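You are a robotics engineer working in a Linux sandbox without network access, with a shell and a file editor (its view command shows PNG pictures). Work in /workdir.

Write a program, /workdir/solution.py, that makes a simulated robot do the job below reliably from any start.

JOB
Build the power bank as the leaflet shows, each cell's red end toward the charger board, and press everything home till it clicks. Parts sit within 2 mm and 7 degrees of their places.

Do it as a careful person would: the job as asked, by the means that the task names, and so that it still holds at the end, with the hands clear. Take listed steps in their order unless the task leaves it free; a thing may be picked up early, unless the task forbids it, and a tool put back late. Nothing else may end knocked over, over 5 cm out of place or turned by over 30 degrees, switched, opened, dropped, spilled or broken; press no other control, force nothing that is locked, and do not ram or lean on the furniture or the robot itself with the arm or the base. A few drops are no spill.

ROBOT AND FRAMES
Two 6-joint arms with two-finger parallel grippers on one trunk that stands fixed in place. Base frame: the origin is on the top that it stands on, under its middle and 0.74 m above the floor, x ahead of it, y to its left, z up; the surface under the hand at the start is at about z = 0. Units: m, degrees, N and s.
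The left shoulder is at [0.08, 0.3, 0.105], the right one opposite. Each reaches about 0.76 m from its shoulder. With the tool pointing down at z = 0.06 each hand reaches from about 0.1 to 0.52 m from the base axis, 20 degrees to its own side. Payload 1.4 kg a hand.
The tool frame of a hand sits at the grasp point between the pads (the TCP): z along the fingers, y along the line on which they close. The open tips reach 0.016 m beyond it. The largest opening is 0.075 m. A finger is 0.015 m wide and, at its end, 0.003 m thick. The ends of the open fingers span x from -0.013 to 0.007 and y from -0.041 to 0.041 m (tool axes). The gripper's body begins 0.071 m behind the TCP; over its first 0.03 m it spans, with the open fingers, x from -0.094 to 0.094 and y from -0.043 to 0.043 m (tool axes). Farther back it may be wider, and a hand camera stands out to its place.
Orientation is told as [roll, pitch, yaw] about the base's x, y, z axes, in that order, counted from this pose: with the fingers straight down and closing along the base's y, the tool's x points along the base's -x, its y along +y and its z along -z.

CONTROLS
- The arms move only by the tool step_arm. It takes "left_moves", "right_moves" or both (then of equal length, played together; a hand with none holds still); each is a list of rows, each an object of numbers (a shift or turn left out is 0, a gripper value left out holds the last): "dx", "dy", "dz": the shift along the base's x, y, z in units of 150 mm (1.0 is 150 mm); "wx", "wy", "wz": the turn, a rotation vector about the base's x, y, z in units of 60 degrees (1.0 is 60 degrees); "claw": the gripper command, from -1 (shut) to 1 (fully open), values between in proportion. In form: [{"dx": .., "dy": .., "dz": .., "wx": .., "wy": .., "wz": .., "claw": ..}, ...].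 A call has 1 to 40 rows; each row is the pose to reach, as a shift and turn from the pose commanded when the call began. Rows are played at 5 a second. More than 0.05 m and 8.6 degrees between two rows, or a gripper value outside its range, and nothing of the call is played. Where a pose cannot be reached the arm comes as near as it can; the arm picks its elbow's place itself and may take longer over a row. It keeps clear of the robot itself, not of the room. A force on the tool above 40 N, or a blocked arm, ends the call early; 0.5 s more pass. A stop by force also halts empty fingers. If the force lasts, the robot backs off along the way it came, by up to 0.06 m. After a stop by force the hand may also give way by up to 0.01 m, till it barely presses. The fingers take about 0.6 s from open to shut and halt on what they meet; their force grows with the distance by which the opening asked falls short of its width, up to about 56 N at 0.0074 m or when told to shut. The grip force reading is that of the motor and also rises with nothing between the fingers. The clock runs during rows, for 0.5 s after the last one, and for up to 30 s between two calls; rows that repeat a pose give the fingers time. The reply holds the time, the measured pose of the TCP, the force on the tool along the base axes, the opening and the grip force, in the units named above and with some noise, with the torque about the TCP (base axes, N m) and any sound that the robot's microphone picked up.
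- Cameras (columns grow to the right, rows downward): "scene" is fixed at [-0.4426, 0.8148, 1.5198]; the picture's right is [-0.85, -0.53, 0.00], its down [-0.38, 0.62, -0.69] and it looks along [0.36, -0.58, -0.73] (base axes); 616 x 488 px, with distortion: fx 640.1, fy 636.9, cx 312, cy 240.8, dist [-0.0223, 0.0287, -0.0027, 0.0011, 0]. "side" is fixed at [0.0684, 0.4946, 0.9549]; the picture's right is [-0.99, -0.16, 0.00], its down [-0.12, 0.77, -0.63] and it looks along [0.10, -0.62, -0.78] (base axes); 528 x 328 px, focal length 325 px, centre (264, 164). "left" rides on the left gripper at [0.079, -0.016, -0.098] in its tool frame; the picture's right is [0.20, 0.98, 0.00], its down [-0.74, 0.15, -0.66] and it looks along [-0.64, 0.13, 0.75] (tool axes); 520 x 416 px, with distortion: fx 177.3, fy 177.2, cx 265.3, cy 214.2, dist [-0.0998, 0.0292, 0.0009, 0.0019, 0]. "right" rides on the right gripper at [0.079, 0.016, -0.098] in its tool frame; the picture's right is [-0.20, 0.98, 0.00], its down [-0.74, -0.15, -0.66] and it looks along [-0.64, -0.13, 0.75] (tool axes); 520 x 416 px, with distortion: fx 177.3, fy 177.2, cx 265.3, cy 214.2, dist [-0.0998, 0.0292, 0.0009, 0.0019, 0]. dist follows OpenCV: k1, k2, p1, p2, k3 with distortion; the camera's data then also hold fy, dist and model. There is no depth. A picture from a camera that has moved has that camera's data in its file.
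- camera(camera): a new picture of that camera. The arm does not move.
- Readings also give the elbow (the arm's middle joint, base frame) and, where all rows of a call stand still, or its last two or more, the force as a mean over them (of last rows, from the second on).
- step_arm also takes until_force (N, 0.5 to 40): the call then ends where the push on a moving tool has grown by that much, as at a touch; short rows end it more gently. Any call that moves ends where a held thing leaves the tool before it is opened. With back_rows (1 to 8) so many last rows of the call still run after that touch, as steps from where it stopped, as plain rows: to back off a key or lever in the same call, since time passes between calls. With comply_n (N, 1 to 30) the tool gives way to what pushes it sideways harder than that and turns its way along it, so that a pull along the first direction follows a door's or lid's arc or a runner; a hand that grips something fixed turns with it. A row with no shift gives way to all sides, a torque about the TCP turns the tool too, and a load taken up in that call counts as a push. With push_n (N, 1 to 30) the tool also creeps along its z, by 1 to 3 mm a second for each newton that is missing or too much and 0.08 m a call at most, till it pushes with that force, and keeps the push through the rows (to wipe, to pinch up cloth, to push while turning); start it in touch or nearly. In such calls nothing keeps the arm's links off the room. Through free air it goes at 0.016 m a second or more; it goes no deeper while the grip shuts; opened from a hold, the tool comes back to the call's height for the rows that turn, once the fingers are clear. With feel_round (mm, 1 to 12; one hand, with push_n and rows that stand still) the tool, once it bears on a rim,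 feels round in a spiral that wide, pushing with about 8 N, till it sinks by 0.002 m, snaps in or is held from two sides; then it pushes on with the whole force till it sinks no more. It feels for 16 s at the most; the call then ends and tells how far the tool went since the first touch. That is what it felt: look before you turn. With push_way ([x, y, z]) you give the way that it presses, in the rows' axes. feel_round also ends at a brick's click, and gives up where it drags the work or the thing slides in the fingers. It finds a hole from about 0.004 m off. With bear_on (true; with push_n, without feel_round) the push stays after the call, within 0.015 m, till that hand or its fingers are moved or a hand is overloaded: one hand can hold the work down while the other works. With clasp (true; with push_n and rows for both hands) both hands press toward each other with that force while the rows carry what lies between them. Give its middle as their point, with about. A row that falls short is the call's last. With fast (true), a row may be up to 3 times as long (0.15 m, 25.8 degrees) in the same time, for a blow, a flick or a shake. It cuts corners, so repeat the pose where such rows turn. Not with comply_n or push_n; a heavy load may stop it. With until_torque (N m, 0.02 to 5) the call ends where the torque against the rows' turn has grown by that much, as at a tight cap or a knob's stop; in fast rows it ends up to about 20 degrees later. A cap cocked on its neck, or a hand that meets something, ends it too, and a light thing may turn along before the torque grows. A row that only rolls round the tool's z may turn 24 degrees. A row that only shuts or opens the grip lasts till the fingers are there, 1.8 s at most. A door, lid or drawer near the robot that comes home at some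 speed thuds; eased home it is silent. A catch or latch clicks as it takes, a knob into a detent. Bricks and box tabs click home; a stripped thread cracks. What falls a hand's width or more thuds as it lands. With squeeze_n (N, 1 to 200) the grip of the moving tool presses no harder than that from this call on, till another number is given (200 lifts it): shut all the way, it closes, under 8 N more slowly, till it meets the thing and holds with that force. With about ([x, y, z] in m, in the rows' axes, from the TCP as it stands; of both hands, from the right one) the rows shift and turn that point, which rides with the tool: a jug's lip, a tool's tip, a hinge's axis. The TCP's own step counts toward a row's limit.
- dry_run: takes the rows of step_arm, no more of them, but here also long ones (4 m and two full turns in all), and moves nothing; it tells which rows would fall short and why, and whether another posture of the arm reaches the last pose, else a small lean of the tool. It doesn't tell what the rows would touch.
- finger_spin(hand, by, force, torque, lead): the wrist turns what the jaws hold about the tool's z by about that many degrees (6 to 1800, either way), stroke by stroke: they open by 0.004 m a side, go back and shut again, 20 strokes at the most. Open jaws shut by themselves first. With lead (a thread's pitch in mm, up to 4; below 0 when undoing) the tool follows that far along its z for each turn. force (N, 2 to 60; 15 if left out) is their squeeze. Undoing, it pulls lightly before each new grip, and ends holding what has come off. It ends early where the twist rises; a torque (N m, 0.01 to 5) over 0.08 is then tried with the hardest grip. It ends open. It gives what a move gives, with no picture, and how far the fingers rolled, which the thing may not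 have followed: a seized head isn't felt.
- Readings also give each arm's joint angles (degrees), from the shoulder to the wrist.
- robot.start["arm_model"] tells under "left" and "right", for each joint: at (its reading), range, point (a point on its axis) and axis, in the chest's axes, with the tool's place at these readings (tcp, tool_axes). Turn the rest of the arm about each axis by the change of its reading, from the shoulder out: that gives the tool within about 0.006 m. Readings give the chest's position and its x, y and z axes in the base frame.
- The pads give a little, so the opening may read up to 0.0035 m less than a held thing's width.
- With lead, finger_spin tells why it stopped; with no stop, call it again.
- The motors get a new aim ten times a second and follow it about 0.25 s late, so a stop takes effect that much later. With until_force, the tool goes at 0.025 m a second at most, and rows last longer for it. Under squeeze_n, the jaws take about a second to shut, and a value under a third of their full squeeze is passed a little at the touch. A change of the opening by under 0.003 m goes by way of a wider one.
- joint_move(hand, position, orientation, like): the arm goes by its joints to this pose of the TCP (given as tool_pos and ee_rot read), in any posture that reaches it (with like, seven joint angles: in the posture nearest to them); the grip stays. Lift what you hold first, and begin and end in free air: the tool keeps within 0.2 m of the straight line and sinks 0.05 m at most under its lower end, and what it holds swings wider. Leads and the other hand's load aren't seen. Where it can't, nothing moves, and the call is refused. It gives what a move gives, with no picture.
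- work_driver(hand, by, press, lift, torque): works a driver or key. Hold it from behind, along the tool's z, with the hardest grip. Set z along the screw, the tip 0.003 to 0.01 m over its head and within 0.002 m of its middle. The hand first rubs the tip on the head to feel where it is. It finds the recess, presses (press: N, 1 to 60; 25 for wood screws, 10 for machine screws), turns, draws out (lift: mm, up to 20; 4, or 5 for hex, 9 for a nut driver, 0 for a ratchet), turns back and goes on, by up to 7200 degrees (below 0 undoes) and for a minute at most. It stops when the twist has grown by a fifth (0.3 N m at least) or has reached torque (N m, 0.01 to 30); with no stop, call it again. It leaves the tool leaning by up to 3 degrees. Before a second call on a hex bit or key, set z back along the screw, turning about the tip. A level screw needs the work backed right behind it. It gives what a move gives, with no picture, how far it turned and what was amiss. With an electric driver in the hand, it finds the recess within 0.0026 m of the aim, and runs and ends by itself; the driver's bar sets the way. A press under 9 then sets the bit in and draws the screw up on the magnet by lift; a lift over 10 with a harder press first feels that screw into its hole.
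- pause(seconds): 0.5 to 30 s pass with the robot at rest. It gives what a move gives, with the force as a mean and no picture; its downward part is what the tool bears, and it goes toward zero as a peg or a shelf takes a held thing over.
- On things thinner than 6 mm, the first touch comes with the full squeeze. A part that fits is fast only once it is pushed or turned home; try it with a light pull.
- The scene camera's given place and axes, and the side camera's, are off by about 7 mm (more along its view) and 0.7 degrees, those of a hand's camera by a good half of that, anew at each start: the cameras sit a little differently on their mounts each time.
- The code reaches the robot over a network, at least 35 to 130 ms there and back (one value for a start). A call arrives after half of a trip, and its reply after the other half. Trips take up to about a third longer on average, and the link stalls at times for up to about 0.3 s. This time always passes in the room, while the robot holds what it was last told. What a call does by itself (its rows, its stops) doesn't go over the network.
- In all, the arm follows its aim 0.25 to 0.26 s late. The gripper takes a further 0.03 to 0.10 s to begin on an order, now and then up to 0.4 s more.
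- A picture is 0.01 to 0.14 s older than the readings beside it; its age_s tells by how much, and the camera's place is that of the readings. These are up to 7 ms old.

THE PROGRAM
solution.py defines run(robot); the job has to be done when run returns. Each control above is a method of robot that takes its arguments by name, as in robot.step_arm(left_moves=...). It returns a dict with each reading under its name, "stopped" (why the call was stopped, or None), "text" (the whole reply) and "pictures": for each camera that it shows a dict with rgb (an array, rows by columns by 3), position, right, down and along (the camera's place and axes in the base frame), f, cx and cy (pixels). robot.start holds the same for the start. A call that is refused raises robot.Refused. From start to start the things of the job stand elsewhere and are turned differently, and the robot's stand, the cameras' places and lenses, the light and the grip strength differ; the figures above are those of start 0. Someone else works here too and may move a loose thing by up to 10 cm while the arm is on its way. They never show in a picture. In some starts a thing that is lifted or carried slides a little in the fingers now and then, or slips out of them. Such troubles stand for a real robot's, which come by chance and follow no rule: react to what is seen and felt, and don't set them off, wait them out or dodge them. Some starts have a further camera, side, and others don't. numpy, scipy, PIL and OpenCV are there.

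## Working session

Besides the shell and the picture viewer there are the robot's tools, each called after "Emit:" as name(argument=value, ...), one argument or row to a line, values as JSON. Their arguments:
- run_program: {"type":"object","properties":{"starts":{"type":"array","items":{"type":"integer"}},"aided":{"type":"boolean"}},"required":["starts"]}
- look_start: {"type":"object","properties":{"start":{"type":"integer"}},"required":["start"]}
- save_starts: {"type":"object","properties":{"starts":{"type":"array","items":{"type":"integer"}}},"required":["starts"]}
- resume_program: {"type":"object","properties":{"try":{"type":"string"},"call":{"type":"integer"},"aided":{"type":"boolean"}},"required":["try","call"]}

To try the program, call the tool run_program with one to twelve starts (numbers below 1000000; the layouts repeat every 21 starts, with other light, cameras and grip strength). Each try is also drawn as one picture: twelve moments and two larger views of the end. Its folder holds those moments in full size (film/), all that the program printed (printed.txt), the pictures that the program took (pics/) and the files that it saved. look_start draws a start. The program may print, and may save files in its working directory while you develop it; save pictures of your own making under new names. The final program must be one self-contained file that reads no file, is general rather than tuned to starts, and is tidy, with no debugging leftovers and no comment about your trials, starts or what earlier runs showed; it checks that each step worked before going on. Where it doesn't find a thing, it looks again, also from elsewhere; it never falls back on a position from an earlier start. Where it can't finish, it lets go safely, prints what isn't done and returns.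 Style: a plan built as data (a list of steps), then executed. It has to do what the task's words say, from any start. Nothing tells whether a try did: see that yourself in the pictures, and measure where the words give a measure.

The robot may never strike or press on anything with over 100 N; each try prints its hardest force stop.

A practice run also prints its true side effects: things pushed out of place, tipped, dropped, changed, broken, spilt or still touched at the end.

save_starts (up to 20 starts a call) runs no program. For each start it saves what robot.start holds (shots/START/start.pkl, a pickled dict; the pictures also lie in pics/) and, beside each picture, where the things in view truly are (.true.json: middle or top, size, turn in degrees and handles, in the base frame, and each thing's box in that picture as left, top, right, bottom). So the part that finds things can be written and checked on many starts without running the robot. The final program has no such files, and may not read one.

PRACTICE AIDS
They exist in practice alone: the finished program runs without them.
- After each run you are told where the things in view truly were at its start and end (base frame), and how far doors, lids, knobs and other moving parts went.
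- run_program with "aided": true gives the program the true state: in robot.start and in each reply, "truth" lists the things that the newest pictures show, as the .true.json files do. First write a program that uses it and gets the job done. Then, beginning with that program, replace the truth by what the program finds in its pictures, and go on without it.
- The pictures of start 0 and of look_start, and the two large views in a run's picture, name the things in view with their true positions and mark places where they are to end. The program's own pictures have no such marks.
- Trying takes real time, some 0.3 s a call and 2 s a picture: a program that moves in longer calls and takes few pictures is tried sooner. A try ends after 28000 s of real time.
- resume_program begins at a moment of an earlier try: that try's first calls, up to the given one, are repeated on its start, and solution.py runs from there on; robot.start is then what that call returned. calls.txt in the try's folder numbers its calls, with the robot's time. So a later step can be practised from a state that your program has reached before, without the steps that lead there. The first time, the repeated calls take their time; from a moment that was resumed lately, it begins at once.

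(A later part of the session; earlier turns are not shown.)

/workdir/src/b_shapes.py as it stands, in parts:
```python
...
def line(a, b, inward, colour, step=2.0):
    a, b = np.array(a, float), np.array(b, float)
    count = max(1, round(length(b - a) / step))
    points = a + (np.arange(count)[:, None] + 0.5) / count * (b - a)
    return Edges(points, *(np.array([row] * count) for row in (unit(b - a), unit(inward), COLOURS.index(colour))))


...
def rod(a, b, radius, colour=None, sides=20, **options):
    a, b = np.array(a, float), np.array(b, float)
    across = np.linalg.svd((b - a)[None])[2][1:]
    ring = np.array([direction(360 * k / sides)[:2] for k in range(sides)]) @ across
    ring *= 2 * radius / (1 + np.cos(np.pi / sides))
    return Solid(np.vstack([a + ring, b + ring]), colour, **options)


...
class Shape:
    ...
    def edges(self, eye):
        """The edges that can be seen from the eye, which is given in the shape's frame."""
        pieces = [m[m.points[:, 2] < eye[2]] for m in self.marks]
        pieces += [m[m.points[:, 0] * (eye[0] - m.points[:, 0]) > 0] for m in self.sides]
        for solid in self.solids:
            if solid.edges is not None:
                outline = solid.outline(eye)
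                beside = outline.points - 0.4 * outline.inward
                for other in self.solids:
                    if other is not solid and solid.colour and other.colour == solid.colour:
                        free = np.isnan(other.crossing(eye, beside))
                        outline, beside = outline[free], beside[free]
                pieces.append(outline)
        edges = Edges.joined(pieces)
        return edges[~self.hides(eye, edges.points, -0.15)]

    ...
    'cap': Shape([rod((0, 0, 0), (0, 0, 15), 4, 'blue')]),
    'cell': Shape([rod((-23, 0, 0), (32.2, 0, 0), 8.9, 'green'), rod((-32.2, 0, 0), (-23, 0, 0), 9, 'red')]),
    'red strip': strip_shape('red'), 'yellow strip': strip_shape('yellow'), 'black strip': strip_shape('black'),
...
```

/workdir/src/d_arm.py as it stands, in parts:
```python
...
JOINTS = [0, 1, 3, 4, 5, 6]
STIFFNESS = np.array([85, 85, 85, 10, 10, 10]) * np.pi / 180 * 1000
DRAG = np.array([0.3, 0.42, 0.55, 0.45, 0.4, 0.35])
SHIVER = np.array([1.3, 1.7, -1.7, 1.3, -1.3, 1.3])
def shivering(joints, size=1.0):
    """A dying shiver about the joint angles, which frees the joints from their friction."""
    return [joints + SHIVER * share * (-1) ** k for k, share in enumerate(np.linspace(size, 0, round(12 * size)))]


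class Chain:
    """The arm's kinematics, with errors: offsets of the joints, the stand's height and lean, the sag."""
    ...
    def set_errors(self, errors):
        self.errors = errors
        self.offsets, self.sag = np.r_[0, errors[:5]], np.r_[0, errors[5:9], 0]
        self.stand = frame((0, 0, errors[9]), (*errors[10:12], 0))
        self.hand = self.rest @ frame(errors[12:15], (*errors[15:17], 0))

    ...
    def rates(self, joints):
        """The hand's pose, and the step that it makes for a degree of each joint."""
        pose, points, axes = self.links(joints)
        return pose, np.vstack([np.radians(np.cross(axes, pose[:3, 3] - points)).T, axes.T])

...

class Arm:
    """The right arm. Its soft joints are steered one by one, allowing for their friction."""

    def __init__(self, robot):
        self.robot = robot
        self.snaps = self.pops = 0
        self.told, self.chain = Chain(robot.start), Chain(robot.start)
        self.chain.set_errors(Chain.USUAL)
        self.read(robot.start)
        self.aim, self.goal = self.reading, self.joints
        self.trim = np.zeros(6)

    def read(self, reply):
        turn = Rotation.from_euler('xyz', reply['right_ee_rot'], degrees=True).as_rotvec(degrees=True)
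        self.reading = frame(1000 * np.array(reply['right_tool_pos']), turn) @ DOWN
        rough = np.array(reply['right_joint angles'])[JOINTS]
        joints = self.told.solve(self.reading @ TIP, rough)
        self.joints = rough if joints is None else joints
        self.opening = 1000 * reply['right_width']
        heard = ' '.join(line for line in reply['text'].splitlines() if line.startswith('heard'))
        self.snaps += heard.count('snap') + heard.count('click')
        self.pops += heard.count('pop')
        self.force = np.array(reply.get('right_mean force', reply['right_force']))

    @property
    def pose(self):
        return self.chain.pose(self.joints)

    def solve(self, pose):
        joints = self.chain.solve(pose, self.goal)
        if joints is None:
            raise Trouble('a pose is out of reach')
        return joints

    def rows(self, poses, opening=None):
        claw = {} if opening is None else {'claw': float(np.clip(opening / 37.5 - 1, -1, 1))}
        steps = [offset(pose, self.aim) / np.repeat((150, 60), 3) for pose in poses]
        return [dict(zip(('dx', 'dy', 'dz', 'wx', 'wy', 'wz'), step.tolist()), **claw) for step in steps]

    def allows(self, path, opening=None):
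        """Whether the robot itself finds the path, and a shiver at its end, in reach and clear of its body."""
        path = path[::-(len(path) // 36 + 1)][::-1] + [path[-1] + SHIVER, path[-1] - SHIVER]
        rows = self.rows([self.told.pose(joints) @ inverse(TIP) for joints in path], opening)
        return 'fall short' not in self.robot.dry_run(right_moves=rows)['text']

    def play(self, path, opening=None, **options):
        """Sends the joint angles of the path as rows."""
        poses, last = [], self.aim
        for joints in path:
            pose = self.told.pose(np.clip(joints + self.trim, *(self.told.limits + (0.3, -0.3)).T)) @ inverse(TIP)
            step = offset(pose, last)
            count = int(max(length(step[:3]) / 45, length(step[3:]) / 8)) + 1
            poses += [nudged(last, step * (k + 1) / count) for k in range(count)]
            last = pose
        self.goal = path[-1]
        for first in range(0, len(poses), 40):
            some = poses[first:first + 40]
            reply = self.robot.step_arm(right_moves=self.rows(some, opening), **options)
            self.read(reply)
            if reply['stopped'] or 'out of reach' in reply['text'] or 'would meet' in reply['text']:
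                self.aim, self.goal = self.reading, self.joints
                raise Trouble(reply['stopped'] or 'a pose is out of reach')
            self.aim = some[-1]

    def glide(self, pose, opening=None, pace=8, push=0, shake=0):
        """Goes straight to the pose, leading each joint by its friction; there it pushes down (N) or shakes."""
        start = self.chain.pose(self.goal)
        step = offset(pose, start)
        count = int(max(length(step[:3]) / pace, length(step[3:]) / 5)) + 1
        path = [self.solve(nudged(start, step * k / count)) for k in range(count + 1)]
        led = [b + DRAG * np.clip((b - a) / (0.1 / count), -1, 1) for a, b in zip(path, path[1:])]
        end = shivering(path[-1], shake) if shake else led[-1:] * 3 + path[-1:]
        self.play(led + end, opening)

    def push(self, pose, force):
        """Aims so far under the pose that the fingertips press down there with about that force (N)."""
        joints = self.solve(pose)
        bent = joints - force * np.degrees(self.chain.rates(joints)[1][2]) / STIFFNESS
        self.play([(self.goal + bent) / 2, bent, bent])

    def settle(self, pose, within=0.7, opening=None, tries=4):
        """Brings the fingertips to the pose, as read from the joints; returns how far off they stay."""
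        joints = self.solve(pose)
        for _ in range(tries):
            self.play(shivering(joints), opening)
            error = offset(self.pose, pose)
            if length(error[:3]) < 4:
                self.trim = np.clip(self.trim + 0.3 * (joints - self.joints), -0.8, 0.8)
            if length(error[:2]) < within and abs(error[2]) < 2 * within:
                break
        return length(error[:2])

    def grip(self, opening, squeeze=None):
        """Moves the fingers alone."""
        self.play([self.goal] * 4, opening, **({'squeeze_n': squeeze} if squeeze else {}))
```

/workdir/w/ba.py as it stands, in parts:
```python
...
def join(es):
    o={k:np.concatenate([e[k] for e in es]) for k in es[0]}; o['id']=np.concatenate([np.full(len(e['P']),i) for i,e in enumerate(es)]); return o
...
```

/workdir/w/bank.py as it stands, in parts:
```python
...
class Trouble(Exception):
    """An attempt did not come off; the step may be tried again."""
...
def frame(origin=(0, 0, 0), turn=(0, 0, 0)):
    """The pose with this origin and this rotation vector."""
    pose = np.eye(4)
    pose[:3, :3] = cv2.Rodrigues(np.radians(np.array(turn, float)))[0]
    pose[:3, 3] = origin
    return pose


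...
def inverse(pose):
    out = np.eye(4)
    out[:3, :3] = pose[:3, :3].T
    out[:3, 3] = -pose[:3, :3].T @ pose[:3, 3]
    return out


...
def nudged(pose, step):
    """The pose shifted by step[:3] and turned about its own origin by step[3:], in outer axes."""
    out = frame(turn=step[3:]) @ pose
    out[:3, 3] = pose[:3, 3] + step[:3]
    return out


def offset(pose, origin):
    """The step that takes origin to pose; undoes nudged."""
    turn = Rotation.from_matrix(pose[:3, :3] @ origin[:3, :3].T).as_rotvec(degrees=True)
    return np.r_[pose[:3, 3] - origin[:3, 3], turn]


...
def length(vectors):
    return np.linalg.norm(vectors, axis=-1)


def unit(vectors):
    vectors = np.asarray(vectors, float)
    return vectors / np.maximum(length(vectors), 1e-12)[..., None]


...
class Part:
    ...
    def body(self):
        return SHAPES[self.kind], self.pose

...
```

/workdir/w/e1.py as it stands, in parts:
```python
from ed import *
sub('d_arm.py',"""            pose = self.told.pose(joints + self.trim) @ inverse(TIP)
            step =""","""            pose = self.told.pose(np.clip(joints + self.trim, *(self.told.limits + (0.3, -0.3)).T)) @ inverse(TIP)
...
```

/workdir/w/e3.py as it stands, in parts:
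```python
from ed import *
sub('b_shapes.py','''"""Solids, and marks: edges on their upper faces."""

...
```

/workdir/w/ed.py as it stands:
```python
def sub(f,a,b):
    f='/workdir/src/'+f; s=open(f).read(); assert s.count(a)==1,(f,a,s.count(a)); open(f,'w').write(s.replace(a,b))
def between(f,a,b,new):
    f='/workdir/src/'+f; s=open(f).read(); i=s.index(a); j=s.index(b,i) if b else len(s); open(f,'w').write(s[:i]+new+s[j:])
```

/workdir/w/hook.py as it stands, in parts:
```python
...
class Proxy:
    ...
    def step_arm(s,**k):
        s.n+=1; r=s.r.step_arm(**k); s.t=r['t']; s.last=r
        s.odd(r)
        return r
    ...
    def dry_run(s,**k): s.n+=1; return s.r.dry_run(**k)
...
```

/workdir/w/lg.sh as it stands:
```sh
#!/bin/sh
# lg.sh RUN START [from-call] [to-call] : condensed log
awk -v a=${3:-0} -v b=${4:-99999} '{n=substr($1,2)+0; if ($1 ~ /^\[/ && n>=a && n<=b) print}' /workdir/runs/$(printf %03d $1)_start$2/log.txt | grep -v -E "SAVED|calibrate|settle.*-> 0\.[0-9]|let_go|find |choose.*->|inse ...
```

```bash
cd /workdir/w; cat > p1.py <<'E'
from ed import *
sub('b_shapes.py',"rod((-23, 0, 0), (32.2, 0, 0), 8.9, 'green'), rod((-32.2, 0, 0), (-23, 0, 0), 9, 'red')","rod((-22.5, 0, 0), (32.6, 0, 0), 8.9, 'green'), rod((-31.7, 0, 0), (-22.5, 0, 0), 9, 'red')")
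sub('b_shapes.py',"pieces += [m[m.points[:, 0] * (eye[0] - m.points[:, 0]) > 0] for m in self.sides]","pieces += [m[np.sign(m.points[:, 0]) * unit(eye - m.points)[:, 0] > 0.25] for m in self.sides]")
between('d_arm.py',"class Arm:",None,'''class Arm:
    """The right arm. Its soft joints are steered one by one, allowing for their friction."""

    def __init__(self, robot):
        self.robot = robot
        self.clicks = 0
        self.told, self.chain = Chain(robot.start), Chain(robot.start)
        self.chain.set_errors(Chain.USUAL)
        self.read(robot.start)
        self.aim, self.goal = self.reading, self.joints

    def read(self, reply):
        """Takes in a reply; a pop, with which a part comes loose again, undoes a click."""
        turn = Rotation.from_euler('xyz', reply['right_ee_rot'], degrees=True).as_rotvec(degrees=True)
        self.reading = frame(1000 * np.array(reply['right_tool_pos']), turn) @ DOWN
        rough = np.array(reply['right_joint angles'])[JOINTS]
        joints = self.told.solve(self.reading @ TIP, rough)
        self.joints = rough if joints is None else joints
        self.opening = 1000 * reply['right_width']
        self.force = np.array(reply.get('right_mean force', reply['right_force']))
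        self.listen(reply)

    def listen(self, reply):
        heard = ' '.join(line for line in reply['text'].splitlines() if line.startswith('heard'))
        self.clicks += heard.count('snap') + heard.count('click') - heard.count('pop')

    @property
    def pose(self):
        return self.chain.pose(self.joints)

    def solve(self, pose):
        joints = self.chain.solve(pose, self.goal)
        if joints is None:
            raise Trouble('a pose is out of reach')
        return joints

    def tool(self, joints):
        """The tool's pose, as the robot reckons it, at these joint angles."""
        return self.told.pose(np.clip(joints, *(self.told.limits + (0.3, -0.3)).T)) @ inverse(TIP)

    def rows(self, poses, opening=None):
        claw = {} if opening is None else {'claw': float(np.clip(opening / 37.5 - 1, -1, 1))}
        steps = [offset(pose, self.aim) / np.repeat((150, 60), 3) for pose in poses]
        return [dict(zip(('dx', 'dy', 'dz', 'wx', 'wy', 'wz'), step.tolist()), **claw) for step in steps]

    def allows(self, path, opening=None):
        """Whether the robot itself finds the path, and a shiver at its end, in reach and clear of its body."""
        path = path[::-(len(path) // 36 + 1)][::-1] + [path[-1] + SHIVER, path[-1] - SHIVER]
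        reply = self.robot.dry_run(right_moves=self.rows(map(self.tool, path), opening))
        return 'fall short' not in reply['text']

    def play(self, path, opening=None, **options):
        """Sends the joint angles of the path as rows."""
        poses, last = [], self.aim
        for pose in map(self.tool, path):
            step = offset(pose, last)
            count = int(max(length(step[:3]) / 45, length(step[3:]) / 8)) + 1
            poses += [nudged(last, step * (k + 1) / count) for k in range(count)]
            last = pose
        self.goal = path[-1]
        for first in range(0, len(poses), 40):
            some = poses[first:first + 40]
            reply = self.robot.step_arm(right_moves=self.rows(some, opening), **options)
            self.read(reply)
            if reply['stopped'] or 'out of reach' in reply['text']:
                self.aim, self.goal = self.reading, self.joints
                raise Trouble(reply['stopped'] or 'a pose is out of reach')
            self.aim = some[-1]

    def glide(self, pose, opening=None, pace=8, shake=0):
        """Goes straight to the pose, leading each joint by its friction, and shivers there if told to."""
        start = self.chain.pose(self.goal)
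        step = offset(pose, start)
        count = int(max(length(step[:3]) / pace, length(step[3:]) / 5)) + 1
        path = [self.solve(nudged(start, step * k / count)) for k in range(count + 1)]
        led = [b + DRAG * np.clip((b - a) / (0.1 / count), -1, 1) for a, b in zip(path, path[1:])]
        self.play(led + (shivering(path[-1], shake) if shake else led[-1:] * 3 + path[-1:]), opening)

    def settle(self, pose, opening=None, within=0.6, tries=2):
        """Brings the fingertips to a pose in free air. What the arm stays off shows where its aim truly lies."""
        for _ in range(tries):
            if length(offset(pose, self.chain.pose(self.goal))) > 3:
                self.glide(pose, opening, shake=1)
            else:
                self.play(shivering(self.solve(pose)), opening)
            error = offset(self.reading, self.aim)
            if length(self.force) < 3.5:
                self.aim = nudged(self.aim, error * np.clip(length(error[:3]) / 4, 0.3, 0.9))
            if length(error[:2]) < within and abs(error[2]) < 2 * within:
                break

    def push(self, pose, force):
        """Aims so far under the pose that the fingertips press down there with about that force (N)."""
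        joints = self.solve(pose)
        bent = joints - force * np.degrees(self.chain.rates(joints)[1][2]) / STIFFNESS
        self.play([(self.goal + bent) / 2, bent, bent])

    def grip(self, opening, squeeze=None):
        """Moves the fingers alone."""
        self.play([self.goal] * 4, opening, **({'squeeze_n': squeeze} if squeeze else {}))


''')
E
python p1.py; cd ..; sh w/lg.sh 34 10 338 353; sh w/lg.sh 34 13 60 160 | head -20;  sh w/lg.sh 34 17 60 181 | head; grep -A22 get_bearings runs/034_start13/log.txt | grep -E "board"; grep -A22 get_bearings runs/034_start17/log.txt | grep -E "board"
```

```text
339 sight_loose v339 Fit(P(172.0,-411.8,8.7 h60.5 t2.6) s0.96 v1.00) 
342 sight_loose v342 Fit(P(172.2,-412.1,9.4 h59.6 t1.6) s0.95 v1.00) 
342 locate Fit(P(172.1,-411.8,9.6 h60.1 t0.1) s0.00 v0.00) 
342 approach right cell Pick(P(-0.0,0.0,-3.0 h-0.0 t0.0) y180 w18 o30 c1.4) P(0.0,0.0,0.0 h-0.0 t0.0)) 
346 close_in Fit(P(172.3,-411.5,9.3 h60.2 t0.1) s0.89 v1.00)
348 grip 0 15 17.5
352 align right cell P(0.0,0.0,0.0 h-0.0 t0.0) TROUBLE there is no clear way
352 STEP FAILED right cell there is no clear way
352 still holding
66 measure [22] P(52.1,-751.9,0.0 h-91.0 t0.0)P(532.0,-300.0,0.0 h0.0 t0.0)[(-500, -240), (200, 340)]
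66 get_bearings 
69 sight_loose v69 Fit(P(214.0,-75.8,15.5 h-92.9 t0.1) s0.81 v1.00) 
72 sight_loose v72 None 
75 sight_loose v75 None 
75 locate None 
81 sight_loose v81 Fit(P(214.4,-74.9,14.9 h-93.1 t0.0) s0.83 v1.00) 
84 sight_loose v84 None 
87 sight_loose v87 None 
87 locate None 
93 sight_loose v93 Fit(P(214.1,-75.5,15.8 h-93.0 t0.0) s0.88 v1.00) 
96 sight_loose v96 None 
99 sight_loose v99 None 
99 locate None 
105 sight_loose v105 Fit(P(213.9,-76.0,15.6 h-93.0 t0.0) s0.85 v1.00) 
108 sight_loose v108 None 
111 sight_loose v111 None 
111 locate None 
117 sight_loose v117 Fit(P(213.6,-75.6,15.5 h-93.0 t0.0) s0.87 v1.00) 
120 sight_loose v120 None 
66 measure [22] P(52.3,-748.0,0.0 h-91.0 t0.0)P(536.1,-300.1,0.0 h0.0 t0.0)[(-460, -190), (250, 340)]
66 get_bearings 
69 sight_loose v69 Fit(P(264.4,-114.1,15.9 h-94.3 t0.0) s0.77 v1.00) 
72 sight_loose v72 None 
75 sight_loose v75 None 
75 locate None 
84 sight_loose v84 Fit(P(263.3,-113.1,15.9 h-94.0 t0.0) s0.76 v1.00) 
87 sight_loose v87 None 
90 sight_loose v90 None 
90 locate None 
     board@P(214.1,-76.9,16.2 h-93.2 t0.0) 0.40
[66 56s]   find board  -> board@P(214.1,-76.9,16.2 h-93.2 t0.0) 
[66 56s]   choose board@P(214.1,-76.9,16.2 h-93.2 t0.0) charger board  -> (Pick(P(-3.0,0.0,5.7 h-0.0 t0.0) y180 w55 o67 c0.5) P(0.0,0.0,0.0 h0.0 t0.0)) 
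[69 74s]    sight_loose v69 board@P(214.1,-76.9,16.2 h-93.2 t0.0) 12  -> Fit(P(214.0,-75.8,15.5 h-92.9 t0.1) s0.81 v1.00) 
[72 76s]    sight_loose v72 board@P(214.0,-75.8,15.5 h-92.9 t0.1) 6  -> None 
[75 79s]    sight_loose v75 board@P(214.0,-75.8,15.5 h-92.9 t0.1) 6  -> None 
[75 79s]   locate board@P(214.1,-76.9,16.2 h-93.2 t0.0) P(214.3,-73.9,21.9 h-93.2 t0.0) 66.60  -> None 
     board@P(262.8,-113.9,15.7 h-94.2 t0.0) 0.42
[66 62s]   find board  -> board@P(262.8,-113.9,15.7 h-94.2 t0.0) 
[66 62s]   choose board@P(262.8,-113.9,15.7 h-94.2 t0.0) charger board  -> (Pick(P(-3.0,0.0,5.7 h-0.0 t0.0) y180 w55 o67 c0.6) P(0.0,0.0,0.0 h0.0 t0.0)) 
[69 82s]    sight_loose v69 board@P(262.8,-113.9,15.7 h-94.2 t0.0) 12  -> Fit(P(264.4,-114.1,15.9 h-94.3 t0.0) s0.77 v1.00) 
[72 84s]    sight_loose v72 board@P(264.4,-114.1,15.9 h-94.3 t0.0) 6  -> None 
[75 87s]    sight_loose v75 board@P(264.4,-114.1,15.9 h-94.3 t0.0) 6  -> None 
[75 87s]   locate board@P(262.8,-113.9,15.7 h-94.2 t0.0) P(263.0,-110.9,21.4 h-94.2 t0.0) 66.60  -> None 
```

```bash
cd /workdir; python w/show.py 34_13 69,72,75,84 @214,-76,18,60 raw
```

```text
(no output)
```

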